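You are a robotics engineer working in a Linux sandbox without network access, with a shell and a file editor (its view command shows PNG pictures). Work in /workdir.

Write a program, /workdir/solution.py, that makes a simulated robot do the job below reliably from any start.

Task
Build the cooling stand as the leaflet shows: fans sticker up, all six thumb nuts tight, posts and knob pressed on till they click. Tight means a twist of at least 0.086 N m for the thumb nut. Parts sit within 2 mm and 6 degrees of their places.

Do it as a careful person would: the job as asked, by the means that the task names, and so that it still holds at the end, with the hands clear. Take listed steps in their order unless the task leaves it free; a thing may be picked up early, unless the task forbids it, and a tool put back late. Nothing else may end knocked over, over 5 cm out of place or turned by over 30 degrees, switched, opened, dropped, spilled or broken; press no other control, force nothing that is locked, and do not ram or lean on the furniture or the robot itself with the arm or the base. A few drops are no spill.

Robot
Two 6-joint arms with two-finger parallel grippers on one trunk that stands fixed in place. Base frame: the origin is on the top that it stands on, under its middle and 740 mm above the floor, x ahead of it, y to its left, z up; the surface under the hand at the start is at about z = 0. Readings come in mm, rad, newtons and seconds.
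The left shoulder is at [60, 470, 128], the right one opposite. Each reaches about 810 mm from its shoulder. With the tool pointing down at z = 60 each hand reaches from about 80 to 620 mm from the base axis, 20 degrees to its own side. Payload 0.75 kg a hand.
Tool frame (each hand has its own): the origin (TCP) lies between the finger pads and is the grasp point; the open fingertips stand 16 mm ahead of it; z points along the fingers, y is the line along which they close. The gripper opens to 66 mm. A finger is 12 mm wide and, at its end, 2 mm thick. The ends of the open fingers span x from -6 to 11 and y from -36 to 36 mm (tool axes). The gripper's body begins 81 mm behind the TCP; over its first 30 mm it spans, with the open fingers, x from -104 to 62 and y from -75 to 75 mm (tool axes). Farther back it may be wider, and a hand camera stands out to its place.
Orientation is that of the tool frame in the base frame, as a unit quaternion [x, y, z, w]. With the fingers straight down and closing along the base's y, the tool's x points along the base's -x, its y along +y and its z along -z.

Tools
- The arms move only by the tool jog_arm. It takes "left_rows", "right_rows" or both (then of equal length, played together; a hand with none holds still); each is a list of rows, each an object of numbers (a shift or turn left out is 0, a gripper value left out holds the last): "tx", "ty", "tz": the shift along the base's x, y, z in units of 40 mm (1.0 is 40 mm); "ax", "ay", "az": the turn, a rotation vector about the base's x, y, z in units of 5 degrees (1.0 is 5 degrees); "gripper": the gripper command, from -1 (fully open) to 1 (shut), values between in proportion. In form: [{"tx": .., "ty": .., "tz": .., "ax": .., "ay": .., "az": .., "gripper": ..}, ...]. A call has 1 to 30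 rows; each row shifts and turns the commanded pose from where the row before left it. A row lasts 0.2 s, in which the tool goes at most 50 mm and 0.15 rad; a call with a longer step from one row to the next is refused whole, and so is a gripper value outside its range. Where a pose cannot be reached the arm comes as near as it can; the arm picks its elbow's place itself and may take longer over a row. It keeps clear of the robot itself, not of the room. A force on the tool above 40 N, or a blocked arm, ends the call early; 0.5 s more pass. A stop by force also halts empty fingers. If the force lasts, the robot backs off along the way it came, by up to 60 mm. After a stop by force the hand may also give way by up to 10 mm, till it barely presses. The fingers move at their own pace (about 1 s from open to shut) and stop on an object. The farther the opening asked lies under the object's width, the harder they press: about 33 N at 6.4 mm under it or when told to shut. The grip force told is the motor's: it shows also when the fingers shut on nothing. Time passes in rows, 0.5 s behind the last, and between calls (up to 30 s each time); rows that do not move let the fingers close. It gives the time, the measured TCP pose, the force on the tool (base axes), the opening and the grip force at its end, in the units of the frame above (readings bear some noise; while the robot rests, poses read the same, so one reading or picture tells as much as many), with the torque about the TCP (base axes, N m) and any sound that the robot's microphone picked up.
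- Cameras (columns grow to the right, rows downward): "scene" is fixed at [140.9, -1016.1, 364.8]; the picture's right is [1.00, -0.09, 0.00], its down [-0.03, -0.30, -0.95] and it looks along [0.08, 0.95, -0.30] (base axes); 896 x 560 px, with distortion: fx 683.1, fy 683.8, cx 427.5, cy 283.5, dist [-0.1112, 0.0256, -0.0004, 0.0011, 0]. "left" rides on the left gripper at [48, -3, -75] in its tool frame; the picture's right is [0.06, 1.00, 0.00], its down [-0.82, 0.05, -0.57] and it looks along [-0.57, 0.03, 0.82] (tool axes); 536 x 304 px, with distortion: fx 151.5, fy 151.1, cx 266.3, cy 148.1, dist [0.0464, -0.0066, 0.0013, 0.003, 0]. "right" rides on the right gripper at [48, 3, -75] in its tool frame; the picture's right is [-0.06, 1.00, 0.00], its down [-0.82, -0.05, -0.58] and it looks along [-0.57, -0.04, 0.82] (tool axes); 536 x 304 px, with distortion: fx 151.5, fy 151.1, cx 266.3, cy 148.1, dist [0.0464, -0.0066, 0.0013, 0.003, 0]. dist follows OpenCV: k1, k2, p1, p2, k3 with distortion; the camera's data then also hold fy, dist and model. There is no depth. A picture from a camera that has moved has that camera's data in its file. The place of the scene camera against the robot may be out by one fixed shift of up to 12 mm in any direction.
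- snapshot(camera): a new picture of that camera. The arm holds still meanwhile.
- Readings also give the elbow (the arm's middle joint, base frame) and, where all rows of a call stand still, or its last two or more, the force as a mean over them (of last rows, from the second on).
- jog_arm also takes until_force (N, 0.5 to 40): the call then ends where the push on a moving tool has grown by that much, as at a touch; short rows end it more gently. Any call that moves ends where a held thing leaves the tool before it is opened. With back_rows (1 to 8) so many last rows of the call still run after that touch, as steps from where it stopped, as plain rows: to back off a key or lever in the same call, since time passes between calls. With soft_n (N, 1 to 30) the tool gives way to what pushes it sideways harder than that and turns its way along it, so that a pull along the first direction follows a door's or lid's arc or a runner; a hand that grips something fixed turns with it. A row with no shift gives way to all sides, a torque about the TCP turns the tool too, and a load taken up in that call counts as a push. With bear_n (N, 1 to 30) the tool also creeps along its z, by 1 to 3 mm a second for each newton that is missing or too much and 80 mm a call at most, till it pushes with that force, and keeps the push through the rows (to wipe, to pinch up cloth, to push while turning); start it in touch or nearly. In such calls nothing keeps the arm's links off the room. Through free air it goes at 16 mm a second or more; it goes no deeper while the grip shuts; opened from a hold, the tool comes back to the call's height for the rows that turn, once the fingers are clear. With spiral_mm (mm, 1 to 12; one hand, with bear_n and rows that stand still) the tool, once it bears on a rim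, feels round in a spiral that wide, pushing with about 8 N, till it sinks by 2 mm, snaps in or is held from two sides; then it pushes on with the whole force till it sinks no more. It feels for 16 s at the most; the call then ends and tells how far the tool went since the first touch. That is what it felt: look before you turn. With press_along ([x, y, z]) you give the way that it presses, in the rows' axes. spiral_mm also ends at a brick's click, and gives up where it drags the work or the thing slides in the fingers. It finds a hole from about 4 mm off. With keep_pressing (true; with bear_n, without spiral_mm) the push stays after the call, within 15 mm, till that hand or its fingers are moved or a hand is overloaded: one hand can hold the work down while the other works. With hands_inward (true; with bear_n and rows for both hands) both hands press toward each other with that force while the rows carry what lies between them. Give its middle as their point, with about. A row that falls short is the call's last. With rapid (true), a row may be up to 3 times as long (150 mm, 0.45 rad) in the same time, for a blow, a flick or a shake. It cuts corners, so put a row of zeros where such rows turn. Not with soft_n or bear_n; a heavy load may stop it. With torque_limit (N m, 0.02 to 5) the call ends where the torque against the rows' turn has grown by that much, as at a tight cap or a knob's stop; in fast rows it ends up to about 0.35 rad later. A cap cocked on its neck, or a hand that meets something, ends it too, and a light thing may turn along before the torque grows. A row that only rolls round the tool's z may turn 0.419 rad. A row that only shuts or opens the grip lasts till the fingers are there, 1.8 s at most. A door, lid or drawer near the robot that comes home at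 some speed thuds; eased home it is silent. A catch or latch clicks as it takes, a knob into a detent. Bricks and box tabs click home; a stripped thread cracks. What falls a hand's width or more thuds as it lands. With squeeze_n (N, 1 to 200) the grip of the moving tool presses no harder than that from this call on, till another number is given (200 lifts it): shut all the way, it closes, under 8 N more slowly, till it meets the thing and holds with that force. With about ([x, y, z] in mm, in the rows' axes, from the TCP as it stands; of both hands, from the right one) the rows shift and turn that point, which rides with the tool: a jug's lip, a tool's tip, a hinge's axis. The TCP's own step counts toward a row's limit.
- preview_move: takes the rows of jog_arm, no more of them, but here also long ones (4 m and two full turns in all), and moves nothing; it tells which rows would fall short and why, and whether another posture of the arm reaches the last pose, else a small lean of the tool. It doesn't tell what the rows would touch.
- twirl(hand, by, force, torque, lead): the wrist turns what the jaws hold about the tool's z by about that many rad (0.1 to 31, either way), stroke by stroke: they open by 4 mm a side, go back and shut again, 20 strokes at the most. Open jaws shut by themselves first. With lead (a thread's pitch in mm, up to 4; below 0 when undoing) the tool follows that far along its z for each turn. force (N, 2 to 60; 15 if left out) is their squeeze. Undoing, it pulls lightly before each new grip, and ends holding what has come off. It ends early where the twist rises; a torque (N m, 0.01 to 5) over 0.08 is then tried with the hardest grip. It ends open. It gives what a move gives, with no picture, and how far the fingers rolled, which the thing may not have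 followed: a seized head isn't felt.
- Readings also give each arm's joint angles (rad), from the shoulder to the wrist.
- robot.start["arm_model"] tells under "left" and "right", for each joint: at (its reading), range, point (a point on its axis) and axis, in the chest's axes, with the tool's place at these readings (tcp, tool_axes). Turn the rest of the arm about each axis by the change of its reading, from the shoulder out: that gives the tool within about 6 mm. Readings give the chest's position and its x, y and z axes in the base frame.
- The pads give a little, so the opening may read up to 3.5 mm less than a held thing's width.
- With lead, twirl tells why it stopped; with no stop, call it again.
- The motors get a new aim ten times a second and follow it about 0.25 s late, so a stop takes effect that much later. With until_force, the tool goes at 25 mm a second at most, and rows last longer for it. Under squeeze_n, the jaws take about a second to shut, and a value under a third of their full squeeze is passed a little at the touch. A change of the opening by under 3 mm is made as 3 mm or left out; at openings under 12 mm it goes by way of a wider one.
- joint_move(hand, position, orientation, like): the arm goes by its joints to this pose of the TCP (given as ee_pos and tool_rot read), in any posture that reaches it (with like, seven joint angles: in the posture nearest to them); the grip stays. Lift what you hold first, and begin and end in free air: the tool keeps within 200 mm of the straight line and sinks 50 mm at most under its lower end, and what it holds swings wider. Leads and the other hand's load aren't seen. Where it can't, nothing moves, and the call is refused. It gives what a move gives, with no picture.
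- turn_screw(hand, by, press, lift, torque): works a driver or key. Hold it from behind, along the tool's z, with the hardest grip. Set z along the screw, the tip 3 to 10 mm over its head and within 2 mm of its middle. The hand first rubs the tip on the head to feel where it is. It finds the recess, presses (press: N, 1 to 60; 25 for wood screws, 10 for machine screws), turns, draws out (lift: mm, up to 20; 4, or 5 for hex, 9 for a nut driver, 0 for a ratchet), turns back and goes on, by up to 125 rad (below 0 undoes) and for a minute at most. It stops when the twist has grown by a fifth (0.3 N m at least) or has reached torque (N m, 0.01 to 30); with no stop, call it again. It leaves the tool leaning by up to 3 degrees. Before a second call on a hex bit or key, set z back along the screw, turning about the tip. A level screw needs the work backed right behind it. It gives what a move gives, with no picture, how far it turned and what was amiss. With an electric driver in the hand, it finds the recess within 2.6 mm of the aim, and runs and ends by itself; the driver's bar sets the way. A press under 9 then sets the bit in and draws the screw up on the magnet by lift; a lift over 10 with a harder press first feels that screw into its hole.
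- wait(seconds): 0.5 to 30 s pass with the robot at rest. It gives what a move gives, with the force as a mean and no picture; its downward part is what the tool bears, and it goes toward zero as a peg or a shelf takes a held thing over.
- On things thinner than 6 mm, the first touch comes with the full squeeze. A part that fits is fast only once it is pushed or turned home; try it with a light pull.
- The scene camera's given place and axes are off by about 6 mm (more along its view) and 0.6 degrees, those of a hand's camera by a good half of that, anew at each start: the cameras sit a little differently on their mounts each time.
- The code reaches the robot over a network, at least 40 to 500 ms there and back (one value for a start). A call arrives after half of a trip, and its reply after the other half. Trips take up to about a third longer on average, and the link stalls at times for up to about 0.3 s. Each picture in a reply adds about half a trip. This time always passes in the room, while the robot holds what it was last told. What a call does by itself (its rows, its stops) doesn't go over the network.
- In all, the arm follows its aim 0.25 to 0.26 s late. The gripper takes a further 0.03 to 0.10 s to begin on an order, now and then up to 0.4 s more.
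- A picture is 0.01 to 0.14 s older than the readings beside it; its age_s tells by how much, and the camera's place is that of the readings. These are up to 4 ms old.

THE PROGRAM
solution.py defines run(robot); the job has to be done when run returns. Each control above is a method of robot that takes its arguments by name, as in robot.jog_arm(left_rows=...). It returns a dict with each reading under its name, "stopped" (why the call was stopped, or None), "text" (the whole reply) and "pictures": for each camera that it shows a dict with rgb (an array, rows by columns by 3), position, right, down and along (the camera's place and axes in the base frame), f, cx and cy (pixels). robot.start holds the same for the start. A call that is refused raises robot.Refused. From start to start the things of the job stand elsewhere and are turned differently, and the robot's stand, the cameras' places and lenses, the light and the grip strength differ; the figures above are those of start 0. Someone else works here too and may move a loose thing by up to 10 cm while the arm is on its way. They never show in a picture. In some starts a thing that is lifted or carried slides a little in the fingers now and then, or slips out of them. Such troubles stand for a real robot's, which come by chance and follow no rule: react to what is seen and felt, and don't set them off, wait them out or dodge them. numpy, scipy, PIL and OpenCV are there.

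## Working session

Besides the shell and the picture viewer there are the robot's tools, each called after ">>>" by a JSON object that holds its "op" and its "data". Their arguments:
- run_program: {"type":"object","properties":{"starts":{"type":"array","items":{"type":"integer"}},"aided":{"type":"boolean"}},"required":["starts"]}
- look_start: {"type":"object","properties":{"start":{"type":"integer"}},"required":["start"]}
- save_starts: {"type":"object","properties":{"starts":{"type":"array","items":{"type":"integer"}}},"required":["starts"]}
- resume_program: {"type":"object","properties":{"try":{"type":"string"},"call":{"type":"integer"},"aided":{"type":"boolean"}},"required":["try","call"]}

Start 0 reads:
t: 0.0
left_ee_pos: [290.4, -5.4, 219.1]
left_tool_rot: [0.0, 1.0, 0.006, -0.003]
left_wrist_force: [0.3, 0.3, 0.0]
left_moment: [0.03, -0.01, -0.04]
left_gripper_width: 66.0
left_grip_force: 0.0
left_joint angles: [1.119, 0.841, 0.0, 0.26, 0.0, 2.053, 1.119]
left_elbow: [174.9, 233.0, 283.0]
right_ee_pos: [395.7, -470.5, 214.5]
right_tool_rot: [0.0, 1.0, 0.001, -0.005]
right_wrist_force: [-0.8, 1.1, 0.4]
right_moment: [0.0, -0.08, 0.0]
right_gripper_width: 66.0
right_grip_force: 0.0
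right_joint angles: [-0.002, -0.07, 0.0, 1.698, 0.002, 1.524, -0.003]
right_elbow: [98.9, -470.1, 431.1]
chest position: [0.0, -0.2, 128.1]
chest axes: [[1.0, 0.0, 0.0], [0.0, 1.0, 0.0], [0.0, 0.0, 1.0]]
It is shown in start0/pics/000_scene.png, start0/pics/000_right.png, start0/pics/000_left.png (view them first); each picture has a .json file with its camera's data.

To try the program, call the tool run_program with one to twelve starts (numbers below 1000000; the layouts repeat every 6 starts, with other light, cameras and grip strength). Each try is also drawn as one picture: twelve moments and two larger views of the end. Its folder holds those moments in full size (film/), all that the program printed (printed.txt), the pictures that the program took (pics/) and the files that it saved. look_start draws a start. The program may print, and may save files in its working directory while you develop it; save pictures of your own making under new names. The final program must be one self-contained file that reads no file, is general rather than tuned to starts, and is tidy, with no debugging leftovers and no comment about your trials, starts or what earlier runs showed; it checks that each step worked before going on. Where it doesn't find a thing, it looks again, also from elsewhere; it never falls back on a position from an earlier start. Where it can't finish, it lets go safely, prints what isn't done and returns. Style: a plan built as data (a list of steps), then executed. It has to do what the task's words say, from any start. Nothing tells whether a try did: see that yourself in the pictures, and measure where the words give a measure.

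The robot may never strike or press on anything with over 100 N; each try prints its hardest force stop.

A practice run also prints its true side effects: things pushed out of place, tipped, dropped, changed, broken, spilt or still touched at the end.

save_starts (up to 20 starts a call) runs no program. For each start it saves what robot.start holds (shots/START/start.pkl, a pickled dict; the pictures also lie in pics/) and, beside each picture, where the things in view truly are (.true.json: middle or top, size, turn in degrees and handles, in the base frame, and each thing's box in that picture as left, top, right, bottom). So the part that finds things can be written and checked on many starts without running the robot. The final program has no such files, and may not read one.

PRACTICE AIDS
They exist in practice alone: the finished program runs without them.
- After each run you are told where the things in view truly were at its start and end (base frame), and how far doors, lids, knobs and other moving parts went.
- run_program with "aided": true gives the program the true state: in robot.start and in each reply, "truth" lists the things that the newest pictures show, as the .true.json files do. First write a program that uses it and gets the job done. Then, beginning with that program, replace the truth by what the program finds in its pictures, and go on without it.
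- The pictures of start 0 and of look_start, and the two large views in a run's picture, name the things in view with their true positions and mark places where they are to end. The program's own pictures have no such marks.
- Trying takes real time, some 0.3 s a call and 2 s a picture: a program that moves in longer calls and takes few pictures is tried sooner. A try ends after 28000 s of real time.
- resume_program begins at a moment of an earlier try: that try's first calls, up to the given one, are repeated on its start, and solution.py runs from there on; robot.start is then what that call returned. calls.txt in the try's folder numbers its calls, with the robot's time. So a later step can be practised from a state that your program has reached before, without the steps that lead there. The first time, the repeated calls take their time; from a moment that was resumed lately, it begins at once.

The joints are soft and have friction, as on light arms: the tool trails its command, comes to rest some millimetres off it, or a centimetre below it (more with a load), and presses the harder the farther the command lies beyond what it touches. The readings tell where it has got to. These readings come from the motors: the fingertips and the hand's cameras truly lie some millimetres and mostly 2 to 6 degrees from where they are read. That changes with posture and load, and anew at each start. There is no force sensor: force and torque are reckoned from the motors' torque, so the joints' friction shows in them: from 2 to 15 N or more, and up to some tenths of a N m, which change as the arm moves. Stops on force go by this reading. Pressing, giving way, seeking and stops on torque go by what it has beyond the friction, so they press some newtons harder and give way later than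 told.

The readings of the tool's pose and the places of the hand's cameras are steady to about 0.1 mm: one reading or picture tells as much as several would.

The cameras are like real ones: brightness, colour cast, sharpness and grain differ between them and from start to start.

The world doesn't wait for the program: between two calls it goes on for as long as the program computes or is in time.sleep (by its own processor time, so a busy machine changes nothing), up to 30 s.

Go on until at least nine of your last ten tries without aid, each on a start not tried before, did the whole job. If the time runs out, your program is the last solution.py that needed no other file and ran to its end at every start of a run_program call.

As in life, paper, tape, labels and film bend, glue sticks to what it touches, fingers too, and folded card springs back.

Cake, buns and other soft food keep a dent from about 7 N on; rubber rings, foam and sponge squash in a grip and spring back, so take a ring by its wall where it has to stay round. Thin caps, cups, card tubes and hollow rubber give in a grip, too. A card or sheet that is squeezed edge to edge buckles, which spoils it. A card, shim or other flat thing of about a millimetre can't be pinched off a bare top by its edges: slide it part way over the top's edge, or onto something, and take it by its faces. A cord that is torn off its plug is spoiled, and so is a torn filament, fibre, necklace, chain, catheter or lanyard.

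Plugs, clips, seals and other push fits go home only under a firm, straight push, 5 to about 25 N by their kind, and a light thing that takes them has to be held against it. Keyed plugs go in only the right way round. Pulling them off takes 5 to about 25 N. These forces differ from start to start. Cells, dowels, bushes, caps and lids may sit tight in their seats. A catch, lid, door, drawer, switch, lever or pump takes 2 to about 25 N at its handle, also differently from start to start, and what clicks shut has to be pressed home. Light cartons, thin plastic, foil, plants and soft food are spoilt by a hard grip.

```bash
cd /workdir; ls -laR . | head -50; nproc; free -g; python3 -c "import cv2, numpy, scipy; print(cv2.__version__, numpy.__version__, scipy.__version__)"; pip list 2>/dev/null
```

```text
.:
total 16
drwxr-xr-x  4 agent agent 4096 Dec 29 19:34 .
drwxr-xr-x 22 root  root  4096 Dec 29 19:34 ..
drwxr-xr-x  2 agent agent 4096 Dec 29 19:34 pics
drwxr-xr-x  3 agent agent 4096 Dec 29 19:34 start0

./pics:
total 8
drwxr-xr-x 2 agent agent 4096 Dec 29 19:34 .
drwxr-xr-x 4 agent agent 4096 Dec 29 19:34 ..

./start0:
total 12
drwxr-xr-x 3 agent agent 4096 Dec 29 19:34 .
drwxr-xr-x 4 agent agent 4096 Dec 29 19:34 ..
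drwxr-xr-x 2 agent agent 4096 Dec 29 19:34 pics

./start0/pics:
total 1272
drwxr-xr-x 2 agent agent   4096 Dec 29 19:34 .
drwxr-xr-x 3 agent agent   4096 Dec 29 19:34 ..
-rw-r--r-- 1 agent agent    271 Jan  1  1970 000_left.json
-rw-r--r-- 1 agent agent 274656 Jan  1  1970 000_left.png
-rw-r--r-- 1 agent agent    273 Jan  1  1970 000_right.json
-rw-r--r-- 1 agent agent 233343 Jan  1  1970 000_right.png
-rw-r--r-- 1 agent agent    276 Jan  1  1970 000_scene.json
-rw-r--r-- 1 agent agent 770043 Jan  1  1970 000_scene.png
2
               total        used        free      shared  buff/cache   available
Mem:               3           0           3           0           0           3
Swap:              0           0           0
4.12.0 2.3.5 1.16.1
```

View /workdir/start0/pics/000_scene.png

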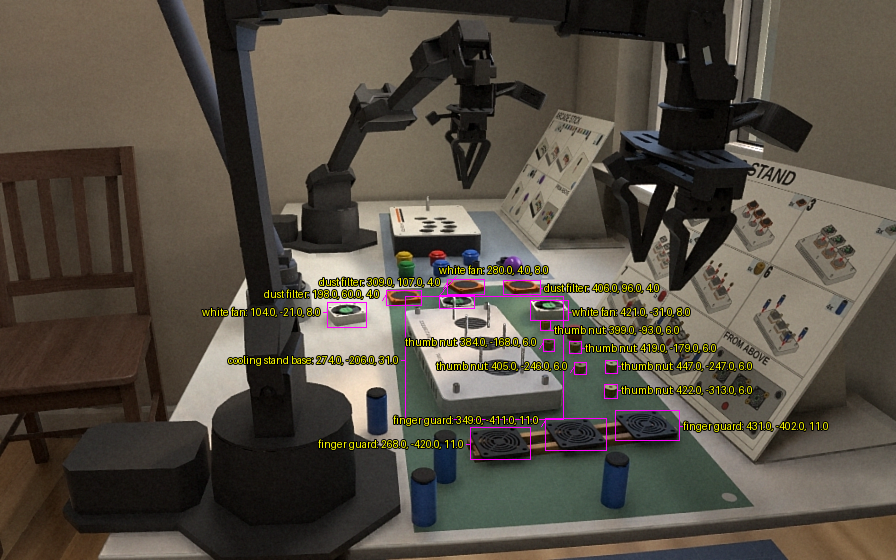

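View /workdir/start0/pics/000_right.png

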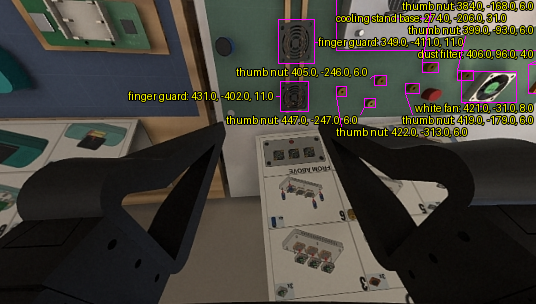

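View /workdir/start0/pics/000_left.png

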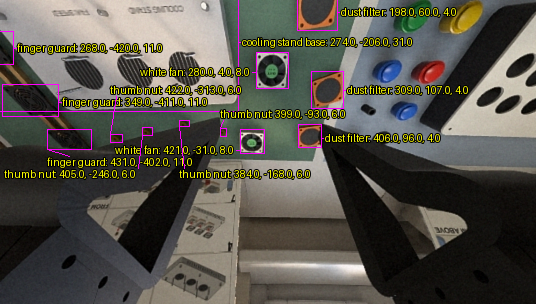

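>>> {"op": "save_starts", "data": {"starts": [0,1,2,3,4,5,6,7,8,9,10,11,12,13,14,15,16,17,18,19]}}

```text
shots/0: start.pkl, pics/000_scene.true.json, pics/000_right.true.json, pics/000_left.true.json
shots/1: start.pkl, pics/000_scene.true.json, pics/000_right.true.json, pics/000_left.true.json
shots/2: start.pkl, pics/000_scene.true.json, pics/000_right.true.json, pics/000_left.true.json
shots/3: start.pkl, pics/000_scene.true.json, pics/000_right.true.json, pics/000_left.true.json
shots/4: start.pkl, pics/000_scene.true.json, pics/000_right.true.json, pics/000_left.true.json
shots/5: start.pkl, pics/000_scene.true.json, pics/000_right.true.json, pics/000_left.true.json
shots/6: start.pkl, pics/000_scene.true.json, pics/000_right.true.json, pics/000_left.true.json
shots/7: start.pkl, pics/000_scene.true.json, pics/000_right.true.json, pics/000_left.true.json
shots/8: start.pkl, pics/000_scene.true.json, pics/000_right.true.json, pics/000_left.true.json
shots/9: start.pkl, pics/000_scene.true.json, pics/000_right.true.json, pics/000_left.true.json
shots/10: start.pkl, pics/000_scene.true.json, pics/000_right.true.json, pics/000_left.true.json
shots/11: start.pkl, pics/000_scene.true.json, pics/000_right.true.json, pics/000_left.true.json
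shots/12: start.pkl, pics/000_scene.true.json, pics/000_right.true.json, pics/000_left.true.json
shots/13: start.pkl, pics/000_scene.true.json, pics/000_right.true.json, pics/000_left.true.json
shots/14: start.pkl, pics/000_scene.true.json, pics/000_right.true.json, pics/000_left.true.json
shots/15: start.pkl, pics/000_scene.true.json, pics/000_right.true.json, pics/000_left.true.json
shots/16: start.pkl, pics/000_scene.true.json, pics/000_right.true.json, pics/000_left.true.json
shots/17: start.pkl, pics/000_scene.true.json, pics/000_right.true.json, pics/000_left.true.json
shots/18: start.pkl, pics/000_scene.true.json, pics/000_right.true.json, pics/000_left.true.json
shots/19: start.pkl, pics/000_scene.true.json, pics/000_right.true.json, pics/000_left.true.json
```

```bash
cd /workdir; cat start0/pics/*.json; ls -R shots | head -40; which gcc g++ python3; python3 -V; python3 -c "import pkgutil; print(sorted(m.name for m in pkgutil.iter_modules() if not m.name.startswith('_')))"
```

```text
{"position": [242.1, -9.6, 292.9], "right": [-0.0587, 0.9982, 0.0122], "down": [0.8201, 0.0412, 0.5707], "along": [0.5691, 0.0434, -0.8211], "f": 151.5, "cx": 266.3, "cy": 148.1, "fy": 151.1, "dist": [0.0464, -0.0066, 0.0013, 0.003, 0], "model": "radial", "age_s": 0.025}{"position": [348.9, -468.3, 289.1], "right": [0.0609, 0.9982, -0.001], "down": [0.8226, -0.0496, 0.5664], "along": [0.5653, -0.0352, -0.824], "f": 151.5, "cx": 266.3, "cy": 148.1, "fy": 151.1, "dist": [0.0464, -0.0066, 0.0013, 0.003, 0], "model": "radial", "age_s": 0.023}{"position": [140.9, -1016.1, 364.8], "right": [0.9964, -0.0853, 0.0], "down": [-0.0253, -0.2958, -0.9549], "along": [0.0814, 0.9514, -0.2969], "f": 683.1, "cx": 427.5, "cy": 283.5, "fy": 683.8, "dist": [-0.1112, 0.0256, -0.0004, 0.0011, 0], "model":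 "radial", "age_s": 0.033}shots:
0
1
10
11
12
13
14
15
16
17
18
19
2
3
4
5
6
7
8
9

shots/0:
pics
start.pkl

shots/0/pics:
000_left.json
000_left.png
000_left.true.json
000_right.json
000_right.png
000_right.true.json
000_scene.json
000_scene.png
000_scene.true.json

shots/1:
pics
start.pkl
/bin/python3
Python 3.13.15
['OpenGL', 'PIL', 'abc', 'absl', 'antigravity', 'argparse', 'array', 'ast', 'asyncio', 'base64', 'bdb', 'binascii', 'bisect', 'bz2', 'cProfile', 'calendar', 'cmath', 'cmd', 'code', 'codecs', 'codeop', 'collections', 'colorsys', 'compileall', 'concurrent', 'configparser', 'contextlib', 'contextvars', 'copy', 'copyreg', 'csv', 'ctypes', 'curses', 'cv2', 'dataclasses', 'datetime', 'dbm', 'decimal', 'difflib', 'dis', 'doctest', 'email', 'encodings', 'ensurepip', 'enum', 'etils', 'fcntl', 'filecmp', 'fileinput', 'fnmatch', 'fractions', 'fsspec', 'ftplib', 'functools', 'genericpath', 'getopt', 'getpass', 'gettext', 'glfw', 'glob', 'graphlib', 'grp', 'gzip', 'hashlib', 'heapq', 'hmac', 'html', 'http', 'idlelib', 'imaplib', 'importlib', 'importlib_resources', 'inspect', 'io', 'ipaddress', 'json', 'keyword', 'linecache', 'locale', 'logging', 'lzma', 'mailbox', 'math', 'mimetypes', 'mmap', 'modulefinder', 'mujoco', 'multiprocessing', 'netrc', 'ntpath', 'nturl2path', 'numbers', 'numpy', 'opcode', 'operator', 'optparse', 'os', 'pathlib', 'pdb', 'pickle', 'pickletools', 'pkgutil', 'platform', 'plistlib', 'poplib', 'posixpath', 'pprint', 'profile', 'pstats', 'pty', 'py_compile', 'pyclbr', 'pydoc', 'pydoc_data', 'pyexpat', 'queue', 'quopri', 'random', 're', 'readline', 'reprlib', 'resource', 'rlcompleter', 'robot_link', 'runpy', 'sched', 'scipy', 'secrets', 'select', 'selectors', 'shelve', 'shlex', 'shutil', 'signal', 'site', 'smtplib', 'socket', 'socketserver', 'sqlite3',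 'sre_compile', 'sre_constants', 'sre_parse', 'ssl', 'stat', 'statistics', 'string', 'stringprep', 'struct', 'subprocess', 'symtable', 'sysconfig', 'syslog', 'tabnanny', 'tarfile', 'tempfile', 'termios', 'test', 'textwrap', 'this', 'threading', 'timeit', 'tkinter', 'token', 'tokenize', 'tomllib', 'trace', 'traceback', 'tracemalloc', 'tty', 'turtle', 'turtledemo', 'types', 'typing', 'typing_extensions', 'unicodedata', 'unittest', 'urllib', 'uuid', 'venv', 'warnings', 'wave', 'weakref', 'webbrowser', 'wsgiref', 'xml', 'xmlrpc', 'xxlimited', 'xxlimited_35', 'xxsubtype', 'zipapp', 'zipfile', 'zipimport', 'zipp', 'zlib', 'zoneinfo']which: no gcc in (/usr/local/sbin:/usr/local/bin:/usr/sbin:/usr/bin:/sbin:/bin)
which: no g++ in (/usr/local/sbin:/usr/local/bin:/usr/sbin:/usr/bin:/sbin:/bin)
```

```bash
cd /workdir; cat shots/0/pics/000_scene.true.json; echo; python3 -c "
import pickle
d=pickle.load(open('shots/0/start.pkl','rb'))
for k,v in d.items():
    if k=='pictures':
        for c,p in v.items(): print(c,{a:(b if a!='rgb' else b.shape) for a,b in p.items()})
    else: print(k,':',v)
"
```

```text
{"time_s": 0.0, "things": [{"name": "cooling stand base", "centre": [274.0, -206.0, 31.0], "size": [290.0, 140.0, 62.0], "yaw": -85.0, "tilt": 0, "foot_top_z": [0.0, 62.0], "box": [405, 296, 563, 419]}, {"name": "dust filter", "centre": [198.0, 60.0, 4.0], "size": [50.0, 50.0, 8.0], "yaw": -81.0, "tilt": 0, "foot_top_z": [0.0, 8.0], "box": [386, 290, 421, 305]}, {"name": "white fan", "centre": [104.0, -21.0, 8.0], "size": [50.0, 50.0, 15.0], "yaw": -71.0, "tilt": 0, "foot_top_z": [0.0, 15.0], "box": [327, 302, 366, 327]}, {"name": "finger guard", "centre": [268.0, -420.0, 11.0], "size": [50.0, 50.0, 3.0], "yaw": -84.0, "tilt": 0, "foot_top_z": [9.0, 12.0], "box": [470, 427, 530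, 459]}, {"name": "dust filter", "centre": [309.0, 107.0, 4.0], "size": [50.0, 50.0, 8.0], "yaw": -69.0, "tilt": 0, "foot_top_z": [0.0, 8.0], "box": [447, 279, 484, 294]}, {"name": "white fan", "centre": [280.0, 4.0, 8.0], "size": [50.0, 50.0, 15.0], "yaw": -89.0, "tilt": 0, "foot_top_z": [0.0, 15.0], "box": [439, 295, 474, 308]}, {"name": "finger guard", "centre": [349.0, -411.0, 11.0], "size": [50.0, 50.0, 3.0], "yaw": -84.0, "tilt": 0, "foot_top_z": [9.0, 12.0], "box": [545, 418, 606, 450]}, {"name": "dust filter", "centre": [406.0, 96.0, 4.0], "size": [50.0, 50.0, 8.0], "yaw": -80.0, "tilt": 0, "foot_top_z": [0.0, 8.0], "box": [503, 280, 540, 294]}, {"name": "white fan", "centre": [421.0, -31.0, 8.0], "size": [50.0, 50.0, 15.0], "yaw": -92.0, "tilt": 0, "foot_top_z": [0.0, 15.0], "box": [530, 300, 568, 320]}, {"name": "finger guard", "centre": [431.0, -402.0, 11.0], "size": [50.0, 50.0, 3.0], "yaw": -84.0, "tilt": 0, "foot_top_z": [9.0, 12.0], "box": [615, 410, 679, 440]}, {"name": "thumb nut", "centre": [419.0, -179.0, 6.0], "size": [15.0, 14.0, 12.0], "yaw": 127.0, "tilt": 0, "foot_top_z": [0.0, 12.0], "box": [569, 341, 581, 353]}, {"name": "thumb nut", "centre": [399.0, -93.0, 6.0], "size": [15.0, 14.0, 12.0], "yaw": 96.0, "tilt": 0, "foot_top_z": [0.0, 12.0], "box": [540, 320, 550, 330]}, {"name": "thumb nut", "centre": [384.0, -168.0, 6.0], "size": [15.0, 14.0, 12.0], "yaw": 99.0, "tilt": 0, "foot_top_z": [0.0, 12.0], "box": [543, 339, 554, 351]}, {"name": "thumb nut", "centre": [405.0, -246.0, 6.0], "size": [15.0, 14.0, 12.0], "yaw": 80.0, "tilt": 0, "foot_top_z": [0.0, 12.0], "box": [574, 362, 586, 374]}, {"name": "thumb nut", "centre": [447.0, -247.0, 6.0], "size": [15.0, 14.0, 12.0], "yaw": 80.0, "tilt": 0, "foot_top_z": [0.0, 12.0], "box": [605, 360, 617, 373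]}, {"name": "thumb nut", "centre": [422.0, -313.0, 6.0], "size": [15.0, 14.0, 12.0], "yaw": 66.0, "tilt": 0, "foot_top_z": [0.0, 12.0], "box": [604, 384, 617, 398]}]}
stopped : None
text : t: 0.0
left_ee_pos: [290.4, -5.4, 219.1]
left_tool_rot: [0.0, 1.0, 0.006, -0.003]
left_wrist_force: [0.3, 0.3, 0.0]
left_moment: [0.03, -0.01, -0.04]
left_gripper_width: 66.0
left_grip_force: 0.0
left_joint angles: [1.119, 0.841, 0.0, 0.26, 0.0, 2.053, 1.119]
left_elbow: [174.9, 233.0, 283.0]
right_ee_pos: [395.7, -470.5, 214.5]
right_tool_rot: [0.0, 1.0, 0.001, -0.005]
right_wrist_force: [-0.8, 1.1, 0.4]
right_moment: [0.0, -0.08, 0.0]
right_gripper_width: 66.0
right_grip_force: 0.0
right_joint angles: [-0.002, -0.07, 0.0, 1.698, 0.002, 1.524, -0.003]
right_elbow: [98.9, -470.1, 431.1]
chest position: [0.0, -0.2, 128.1]
chest axes: [[1.0, 0.0, 0.0], [0.0, 1.0, 0.0], [0.0, 0.0, 1.0]]
t : 0.0
left_ee_pos : [290.4, -5.4, 219.1]
left_tool_rot : [0.0, 1.0, 0.006, -0.003]
left_wrist_force : [0.3, 0.3, 0.0]
left_moment : [0.03, -0.01, -0.04]
left_gripper_width : 66.0
left_grip_force : 0.0
left_joint angles : [1.119, 0.841, 0.0, 0.26, 0.0, 2.053, 1.119]
left_elbow : [174.9, 233.0, 283.0]
right_ee_pos : [395.7, -470.5, 214.5]
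right_tool_rot : [0.0, 1.0, 0.001, -0.005]
right_wrist_force : [-0.8, 1.1, 0.4]
right_moment : [0.0, -0.08, 0.0]
right_gripper_width : 66.0
right_grip_force : 0.0
right_joint angles : [-0.002, -0.07, 0.0, 1.698, 0.002, 1.524, -0.003]
right_elbow : [98.9, -470.1, 431.1]
chest position : [0.0, -0.2, 128.1]
chest axes : [[1.0, 0.0, 0.0], [0.0, 1.0, 0.0], [0.0, 0.0, 1.0]]
scene {'position': array([  140.9, -1016.1,   364.8]), 'right': array([ 0.9964, -0.0853,  0.    ]), 'down': array([-0.0253, -0.2958, -0.9549]), 'along': array([ 0.0814,  0.9514, -0.2969]), 'f': 683.1, 'cx': 427.5, 'cy': 283.5, 'fy': 683.8, 'dist': array([-0.1112,  0.0256, -0.0004,  0.0011,  0.    ]), 'model': 'radial', 'age_s': 0.033, 'rgb': (560, 896, 3)}
right {'position': array([ 348.9, -468.3,  289.1]), 'right': array([ 0.0609,  0.9982, -0.001 ]), 'down': array([ 0.8226, -0.0496,  0.5664]), 'along': array([ 0.5653, -0.0352, -0.824 ]), 'f': 151.5, 'cx': 266.3, 'cy': 148.1, 'fy': 151.1, 'dist': array([ 0.0464, -0.0066,  0.0013,  0.003 ,  0.    ]), 'model': 'radial', 'age_s': 0.023, 'rgb': (304, 536, 3)}
left {'position': array([242.1,  -9.6, 292.9]), 'right': array([-0.0587,  0.9982,  0.0122]), 'down': array([0.8201, 0.0412, 0.5707]), 'along': array([ 0.5691,  0.0434, -0.8211]), 'f': 151.5, 'cx': 266.3, 'cy': 148.1, 'fy': 151.1, 'dist': array([ 0.0464, -0.0066,  0.0013,  0.003 ,  0.    ]), 'model': 'radial', 'age_s': 0.025, 'rgb': (304, 536, 3)}
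arm_model : {'left': {'at': [1.11945, 0.84212, 0.0, 0.26058, 0.00035, 2.05321, 1.11806], 'range': [[-3.05433, 3.05433], [-1.81514, 1.22173], [0.0, 0.0], [0.03491, 3.10669], [-3.05433, 3.05433], [-1.8326, 2.19911], [-3.05433, 3.05433]], 'point': [[60.0, 470.0, -48.0], [60.0, 470.0, 0.0], [60.0, 470.0, 0.0], [174.9, 232.9, 155.4], [252.7, 72.3, 245.6], [291.7, -8.0, 290.8], [291.0, -6.7, 186.0]], 'axis': [[0.0, 0.0, -1.0], [0.8999, 0.4361, 0.0], [0.0, 0.0, 0.0], [0.8999, 0.4361, 0.0], [-0.3892, 0.803, -0.4513], [0.8999, 0.436, -0.0003], [0.0065, -0.0128, 0.9999]], 'slides': [False, False, False, False, False, False, False], 'tcp': [290.5, -5.4, 91.0], 'tool_axes': [[-1.0, 0.0007, 0.0057], [0.0007, 0.9999, 0.0127], [-0.0057, 0.0128, -0.9999]]}, 'right': {'at': [-0.00244, -0.06946, 0.0, 1.69838, 0.00105, 1.52367, -0.00279], 'range': [[-3.05433, 3.05433], [-1.81514, 1.22173], [0.0, 0.0], [0.03491, 3.10669], [-3.05433, 3.05433], [-1.8326, 2.19911], [-3.05433, 3.05433]], 'point': [[60.0, -470.0, -48.0], [60.0, -470.0, 0.0], [60.0, -470.0, 0.0], [98.6, -470.1, 303.4], [298.2, -470.6, 291.8], [398.1, -470.8, 286.0], [396.9, -470.7, 181.3]], 'axis': [[0.0, 0.0, 1.0], [0.0024, 1.0, 0.0], [0.0, 0.0, 0.0], [0.0024, 1.0, 0.0], [0.9983, -0.0024, -0.0581], [0.0025, 1.0, 0.0011], [-0.011, 0.0012, -0.9999]], 'slides': [False, False, False, False, False, False, False], 'tcp': [395.9, -470.6, 86.3], 'tool_axes': [[-0.9999, 0.0005, 0.0102], [0.0005, 1.0, 0.0012], [-0.0102, 0.0012, -0.9999]]}}
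```

View /workdir/shots/0/pics/000_scene.png

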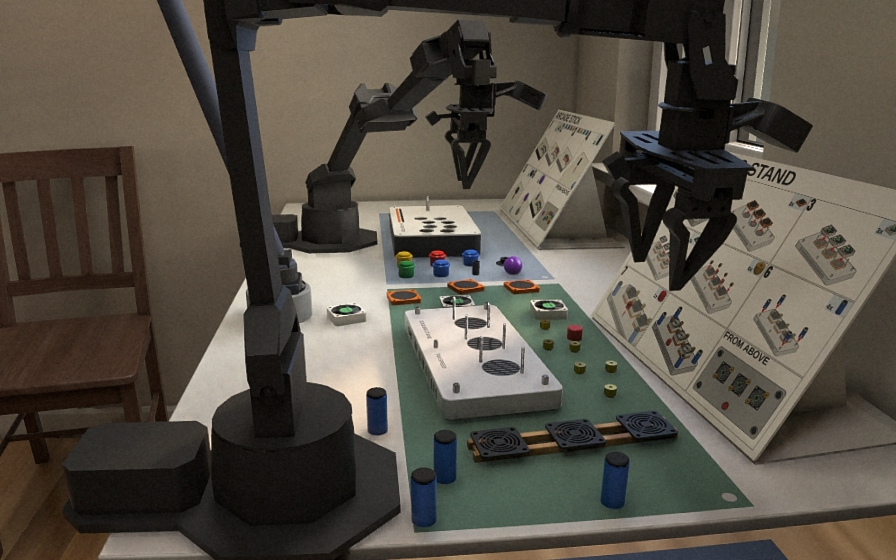

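```bash
cd /workdir; mkdir -p v; python3 -c "
from PIL import Image
ims=[Image.open(f'shots/{i}/pics/000_scene.png') for i in range(6)]
W=Image.new('RGB',(896*2,560*3))
for i,im in enumerate(ims): W.paste(im,((i%2)*896,(i//2)*560))
W.save('v/scenes.png')
ims=[Image.open(f'shots/{i}/pics/000_{c}.png') for i in range(6) for c in ('left','right')]
W=Image.new('RGB',(536*4,304*3))
for i,im in enumerate(ims): W.paste(im,((i%4)*536,(i//4)*304))
W.save('v/hands.png')
"
python3 - <<'E'
import json,pickle
for s in range(12):
    T={}
    for c in ('scene','left','right'):
        for t in json.load(open(f'shots/{s}/pics/000_{c}.true.json'))['things']:
            T[(t['name'],tuple(t['centre']))]=t
    d=pickle.load(open(f'shots/{s}/start.pkl','rb'))
    print('---',s,d['left_ee_pos'],d['right_ee_pos'],d['pictures']['scene']['position'], d['chest position'])
    if s<7:
      for k in sorted(T): print('  ',k,T[k]['size'],T[k]['yaw'],T[k]['tilt'],T[k]['foot_top_z'])
E
```

```text
--- 0 [290.4, -5.4, 219.1] [395.7, -470.5, 214.5] [  140.9 -1016.1   364.8] [0.0, -0.2, 128.1]
   ('cooling stand base', (274.0, -206.0, 31.0)) [290.0, 140.0, 62.0] -85.0 0 [0.0, 62.0]
   ('dust filter', (198.0, 60.0, 4.0)) [50.0, 50.0, 8.0] -81.0 0 [0.0, 8.0]
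   ('dust filter', (309.0, 107.0, 4.0)) [50.0, 50.0, 8.0] -69.0 0 [0.0, 8.0]
   ('dust filter', (406.0, 96.0, 4.0)) [50.0, 50.0, 8.0] -80.0 0 [0.0, 8.0]
   ('finger guard', (268.0, -420.0, 11.0)) [50.0, 50.0, 3.0] -84.0 0 [9.0, 12.0]
   ('finger guard', (349.0, -411.0, 11.0)) [50.0, 50.0, 3.0] -84.0 0 [9.0, 12.0]
   ('finger guard', (431.0, -402.0, 11.0)) [50.0, 50.0, 3.0] -84.0 0 [9.0, 12.0]
   ('thumb nut', (384.0, -168.0, 6.0)) [15.0, 14.0, 12.0] 99.0 0 [0.0, 12.0]
   ('thumb nut', (399.0, -93.0, 6.0)) [15.0, 14.0, 12.0] 96.0 0 [0.0, 12.0]
   ('thumb nut', (405.0, -246.0, 6.0)) [15.0, 14.0, 12.0] 80.0 0 [0.0, 12.0]
   ('thumb nut', (419.0, -179.0, 6.0)) [15.0, 14.0, 12.0] 127.0 0 [0.0, 12.0]
   ('thumb nut', (422.0, -313.0, 6.0)) [15.0, 14.0, 12.0] 66.0 0 [0.0, 12.0]
   ('thumb nut', (447.0, -247.0, 6.0)) [15.0, 14.0, 12.0] 80.0 0 [0.0, 12.0]
   ('white fan', (104.0, -21.0, 8.0)) [50.0, 50.0, 15.0] -71.0 0 [0.0, 15.0]
   ('white fan', (280.0, 4.0, 8.0)) [50.0, 50.0, 15.0] -89.0 0 [0.0, 15.0]
   ('white fan', (421.0, -31.0, 8.0)) [50.0, 50.0, 15.0] -92.0 0 [0.0, 15.0]
--- 1 [396.8, 469.6, 282.7] [317.2, -414.3, 288.9] [ -34.4 -954.7  408.3] [-0.0, -0.0, 128.0]
   ('cooling stand base', (258.0, -204.0, 31.0)) [290.0, 140.0, 62.0] -87.0 0 [0.0, 62.0]
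   ('dust filter', (95.0, -29.0, 4.0)) [50.0, 50.0, 8.0] -55.0 0 [0.0, 8.0]
   ('dust filter', (212.0, 108.0, 4.0)) [50.0, 50.0, 8.0] -75.0 0 [0.0, 8.0]
   ('dust filter', (308.0, 114.0, 4.0)) [50.0, 50.0, 8.0] -89.0 0 [0.0, 8.0]
   ('finger guard', (269.0, -416.0, 11.0)) [50.0, 50.0, 3.0] -96.0 0 [9.0, 12.0]
   ('finger guard', (351.0, -425.0, 11.0)) [50.0, 50.0, 3.0] -96.0 0 [9.0, 12.0]
   ('finger guard', (432.0, -434.0, 11.0)) [50.0, 50.0, 3.0] -96.0 0 [9.0, 12.0]
   ('thumb nut', (312.0, 1.0, 6.0)) [15.0, 14.0, 12.0] 90.0 0 [0.0, 12.0]
   ('thumb nut', (367.0, -115.0, 6.0)) [15.0, 14.0, 12.0] 115.0 0 [0.0, 12.0]
   ('thumb nut', (377.0, -239.0, 6.0)) [15.0, 14.0, 12.0] 102.0 0 [0.0, 12.0]
   ('thumb nut', (393.0, -282.0, 6.0)) [15.0, 14.0, 12.0] 78.0 0 [0.0, 12.0]
   ('thumb nut', (431.0, -243.0, 6.0)) [15.0, 14.0, 12.0] 63.0 0 [0.0, 12.0]
   ('thumb nut', (434.0, -184.0, 6.0)) [15.0, 14.0, 12.0] 111.0 0 [0.0, 12.0]
   ('white fan', (179.0, -5.0, 8.0)) [50.0, 50.0, 15.0] -99.0 0 [0.0, 15.0]
   ('white fan', (256.0, -3.0, 8.0)) [50.0, 50.0, 15.0] -76.0 0 [0.0, 15.0]
   ('white fan', (414.0, -20.0, 8.0)) [50.0, 50.0, 15.0] -74.0 0 [0.0, 15.0]
--- 2 [289.9, 8.1, 218.2] [314.5, -349.6, 320.2] [-322.3  442.7  312. ] [-0.2, -0.1, 128.2]
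   ('cooling stand base', (224.0, -214.0, 31.0)) [290.0, 140.0, 62.0] -114.0 0 [0.0, 62.0]
   ('dust filter', (226.0, 117.0, 4.0)) [50.0, 50.0, 8.0] -113.0 0 [0.0, 8.0]
   ('dust filter', (306.0, 90.0, 4.0)) [50.0, 50.0, 8.0] -90.0 0 [0.0, 8.0]
   ('dust filter', (398.0, 94.0, 4.0)) [50.0, 50.0, 8.0] -67.0 0 [0.0, 8.0]
   ('finger guard', (251.0, -436.0, 11.0)) [50.0, 50.0, 3.0] -89.0 0 [9.0, 12.0]
   ('finger guard', (333.0, -435.0, 11.0)) [50.0, 50.0, 3.0] -89.0 0 [9.0, 12.0]
   ('finger guard', (415.0, -433.0, 11.0)) [50.0, 50.0, 3.0] -89.0 0 [9.0, 12.0]
   ('thumb nut', (390.0, -130.0, 6.0)) [15.0, 14.0, 12.0] 100.0 0 [0.0, 12.0]
   ('thumb nut', (403.0, -256.0, 6.0)) [15.0, 14.0, 12.0] 105.0 0 [0.0, 12.0]
   ('thumb nut', (406.0, -192.0, 6.0)) [15.0, 14.0, 12.0] 102.0 0 [0.0, 12.0]
   ('thumb nut', (409.0, -315.0, 6.0)) [15.0, 14.0, 12.0] 128.0 0 [0.0, 12.0]
   ('thumb nut', (435.0, -149.0, 6.0)) [15.0, 14.0, 12.0] 110.0 0 [0.0, 12.0]
   ('thumb nut', (452.0, -238.0, 6.0)) [15.0, 14.0, 12.0] 88.0 0 [0.0, 12.0]
   ('white fan', (169.0, -1.0, 8.0)) [50.0, 50.0, 15.0] -70.0 0 [0.0, 15.0]
   ('white fan', (280.0, -3.0, 8.0)) [50.0, 50.0, 15.0] -110.0 0 [0.0, 15.0]
   ('white fan', (402.0, 0.0, 8.0)) [50.0, 50.0, 15.0] -80.0 0 [0.0, 15.0]
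--- 3 [290.2, -5.5, 218.9] [278.3, -313.0, 331.3] [  37.  -807.9  728.6] [0.0, -0.0, 127.8]
   ('cooling stand base', (241.0, -199.0, 31.0)) [290.0, 140.0, 62.0] -90.0 0 [0.0, 62.0]
   ('dust filter', (115.0, -49.0, 4.0)) [50.0, 50.0, 8.0] -105.0 0 [0.0, 8.0]
   ('dust filter', (203.0, 118.0, 4.0)) [50.0, 50.0, 8.0] -91.0 0 [0.0, 8.0]
   ('dust filter', (472.0, 73.0, 4.0)) [50.0, 50.0, 8.0] -76.0 0 [0.0, 8.0]
   ('finger guard', (179.0, -389.0, 11.0)) [50.0, 50.0, 3.0] -95.0 0 [9.0, 12.0]
   ('finger guard', (260.0, -395.0, 11.0)) [50.0, 50.0, 3.0] -95.0 0 [9.0, 12.0]
   ('finger guard', (342.0, -402.0, 11.0)) [50.0, 50.0, 3.0] -95.0 0 [9.0, 12.0]
   ('thumb nut', (345.0, -140.0, 6.0)) [15.0, 14.0, 12.0] 78.0 0 [0.0, 12.0]
   ('thumb nut', (347.0, -268.0, 6.0)) [15.0, 14.0, 12.0] 122.0 0 [0.0, 12.0]
   ('thumb nut', (351.0, -187.0, 6.0)) [15.0, 14.0, 12.0] 97.0 0 [0.0, 12.0]
   ('thumb nut', (395.0, -208.0, 6.0)) [15.0, 14.0, 12.0] 99.0 0 [0.0, 12.0]
   ('thumb nut', (403.0, -90.0, 6.0)) [15.0, 14.0, 12.0] 92.0 0 [0.0, 12.0]
   ('thumb nut', (415.0, -300.0, 6.0)) [15.0, 14.0, 12.0] 104.0 0 [0.0, 12.0]
   ('white fan', (110.0, -134.0, 8.0)) [50.0, 50.0, 15.0] -82.0 0 [0.0, 15.0]
   ('white fan', (275.0, 5.0, 8.0)) [50.0, 50.0, 15.0] -96.0 0 [0.0, 15.0]
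   ('white fan', (387.0, -6.0, 8.0)) [50.0, 50.0, 15.0] -94.0 0 [0.0, 15.0]
--- 4 [396.4, 470.8, 284.5] [354.3, -381.6, 287.0] [ 113.2 -976.   398.1] [0.0, -0.1, 128.0]
   ('cooling stand base', (248.0, -216.0, 31.0)) [290.0, 140.0, 62.0] -105.0 0 [0.0, 62.0]
   ('dust filter', (151.0, 81.0, 4.0)) [50.0, 50.0, 8.0] -91.0 0 [0.0, 8.0]
   ('dust filter', (297.0, 93.0, 4.0)) [50.0, 50.0, 8.0] -76.0 0 [0.0, 8.0]
   ('dust filter', (435.0, 99.0, 4.0)) [50.0, 50.0, 8.0] -89.0 0 [0.0, 8.0]
   ('finger guard', (222.0, -420.0, 11.0)) [50.0, 50.0, 3.0] -94.0 0 [9.0, 12.0]
   ('finger guard', (304.0, -425.0, 11.0)) [50.0, 50.0, 3.0] -94.0 0 [9.0, 12.0]
   ('finger guard', (386.0, -431.0, 11.0)) [50.0, 50.0, 3.0] -94.0 0 [9.0, 12.0]
   ('thumb nut', (386.0, -289.0, 6.0)) [15.0, 14.0, 12.0] 92.0 0 [0.0, 12.0]
   ('thumb nut', (386.0, -138.0, 6.0)) [15.0, 14.0, 12.0] 104.0 0 [0.0, 12.0]
   ('thumb nut', (388.0, -203.0, 6.0)) [15.0, 14.0, 12.0] 91.0 0 [0.0, 12.0]
   ('thumb nut', (419.0, -331.0, 6.0)) [15.0, 14.0, 12.0] 111.0 0 [0.0, 12.0]
   ('thumb nut', (422.0, -281.0, 6.0)) [15.0, 14.0, 12.0] 82.0 0 [0.0, 12.0]
   ('thumb nut', (434.0, -220.0, 6.0)) [15.0, 14.0, 12.0] 65.0 0 [0.0, 12.0]
   ('white fan', (202.0, -13.0, 8.0)) [50.0, 50.0, 15.0] -84.0 0 [0.0, 15.0]
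   ('white fan', (279.0, 3.0, 8.0)) [50.0, 50.0, 15.0] -103.0 0 [0.0, 15.0]
   ('white fan', (412.0, 1.0, 8.0)) [50.0, 50.0, 15.0] -78.0 0 [0.0, 15.0]
--- 5 [396.3, 470.7, 253.4] [303.5, -324.5, 258.0] [  49.1 -909.6  470.8] [0.1, 0.0, 127.9]
   ('cooling stand base', (224.0, -209.0, 31.0)) [290.0, 140.0, 62.0] -68.0 0 [0.0, 62.0]
   ('dust filter', (226.0, 123.0, 4.0)) [50.0, 50.0, 8.0] -82.0 0 [0.0, 8.0]
   ('dust filter', (296.0, 97.0, 4.0)) [50.0, 50.0, 8.0] -87.0 0 [0.0, 8.0]
   ('dust filter', (382.0, 123.0, 4.0)) [50.0, 50.0, 8.0] -77.0 0 [0.0, 8.0]
   ('finger guard', (261.0, -418.0, 11.0)) [50.0, 50.0, 3.0] -90.0 0 [9.0, 12.0]
   ('finger guard', (343.0, -418.0, 11.0)) [50.0, 50.0, 3.0] -90.0 0 [9.0, 12.0]
   ('finger guard', (425.0, -418.0, 11.0)) [50.0, 50.0, 3.0] -90.0 0 [9.0, 12.0]
   ('thumb nut', (371.0, -240.0, 6.0)) [15.0, 14.0, 12.0] 125.0 0 [0.0, 12.0]
   ('thumb nut', (377.0, -118.0, 6.0)) [15.0, 14.0, 12.0] 103.0 0 [0.0, 12.0]
   ('thumb nut', (400.0, -47.0, 6.0)) [15.0, 14.0, 12.0] 59.0 0 [0.0, 12.0]
   ('thumb nut', (402.0, -284.0, 6.0)) [15.0, 14.0, 12.0] 84.0 0 [0.0, 12.0]
   ('thumb nut', (425.0, -213.0, 6.0)) [15.0, 14.0, 12.0] 72.0 0 [0.0, 12.0]
   ('thumb nut', (427.0, -353.0, 6.0)) [15.0, 14.0, 12.0] 55.0 0 [0.0, 12.0]
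   ('white fan', (145.0, 2.0, 8.0)) [50.0, 50.0, 15.0] -95.0 0 [0.0, 15.0]
   ('white fan', (313.0, -8.0, 8.0)) [50.0, 50.0, 15.0] -90.0 0 [0.0, 15.0]
   ('white fan', (429.0, 4.0, 8.0)) [50.0, 50.0, 15.0] -90.0 0 [0.0, 15.0]
--- 6 [289.8, 19.0, 219.5] [396.0, -470.6, 214.8] [ -94.5 -166.8  970.7] [-0.1, -0.1, 127.9]
   ('cooling stand base', (274.0, -206.0, 31.0)) [290.0, 140.0, 62.0] -85.0 0 [0.0, 62.0]
   ('dust filter', (198.0, 60.0, 4.0)) [50.0, 50.0, 8.0] -81.0 0 [0.0, 8.0]
   ('dust filter', (309.0, 107.0, 4.0)) [50.0, 50.0, 8.0] -69.0 0 [0.0, 8.0]
   ('dust filter', (406.0, 96.0, 4.0)) [50.0, 50.0, 8.0] -80.0 0 [0.0, 8.0]
   ('finger guard', (268.0, -420.0, 11.0)) [50.0, 50.0, 3.0] -84.0 0 [9.0, 12.0]
   ('finger guard', (349.0, -411.0, 11.0)) [50.0, 50.0, 3.0] -84.0 0 [9.0, 12.0]
   ('finger guard', (431.0, -402.0, 11.0)) [50.0, 50.0, 3.0] -84.0 0 [9.0, 12.0]
   ('thumb nut', (384.0, -168.0, 6.0)) [15.0, 14.0, 12.0] 99.0 0 [0.0, 12.0]
   ('thumb nut', (399.0, -93.0, 6.0)) [15.0, 14.0, 12.0] 96.0 0 [0.0, 12.0]
   ('thumb nut', (405.0, -246.0, 6.0)) [15.0, 14.0, 12.0] 80.0 0 [0.0, 12.0]
   ('thumb nut', (419.0, -179.0, 6.0)) [15.0, 14.0, 12.0] 127.0 0 [0.0, 12.0]
   ('thumb nut', (422.0, -313.0, 6.0)) [15.0, 14.0, 12.0] 66.0 0 [0.0, 12.0]
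   ('thumb nut', (447.0, -247.0, 6.0)) [15.0, 14.0, 12.0] 80.0 0 [0.0, 12.0]
   ('white fan', (104.0, -21.0, 8.0)) [50.0, 50.0, 15.0] -71.0 0 [0.0, 15.0]
   ('white fan', (280.0, 4.0, 8.0)) [50.0, 50.0, 15.0] -89.0 0 [0.0, 15.0]
   ('white fan', (421.0, -31.0, 8.0)) [50.0, 50.0, 15.0] -92.0 0 [0.0, 15.0]
--- 7 [396.7, 469.6, 293.7] [310.9, -422.6, 299.7] [-130.6  -89.7 1471.4] [-0.1, -0.1, 128.4]
--- 8 [396.5, 469.4, 273.2] [397.5, -438.2, 278.5] [ -15.6 -956.1  404.7] [-0.1, -0.1, 128.0]
--- 9 [396.7, 469.4, 263.0] [359.5, -391.5, 267.8] [ 190.6 -981.5  352.7] [-0.2, -0.1, 128.0]
--- 10 [395.8, 470.8, 204.7] [269.4, -368.4, 312.4] [ -94.1 -862.7  562.9] [-0.1, -0.0, 127.9]
--- 11 [395.5, 470.7, 204.3] [279.9, -311.6, 349.4] [-163.9  548.2  862.8] [-0.0, -0.2, 128.0]
```

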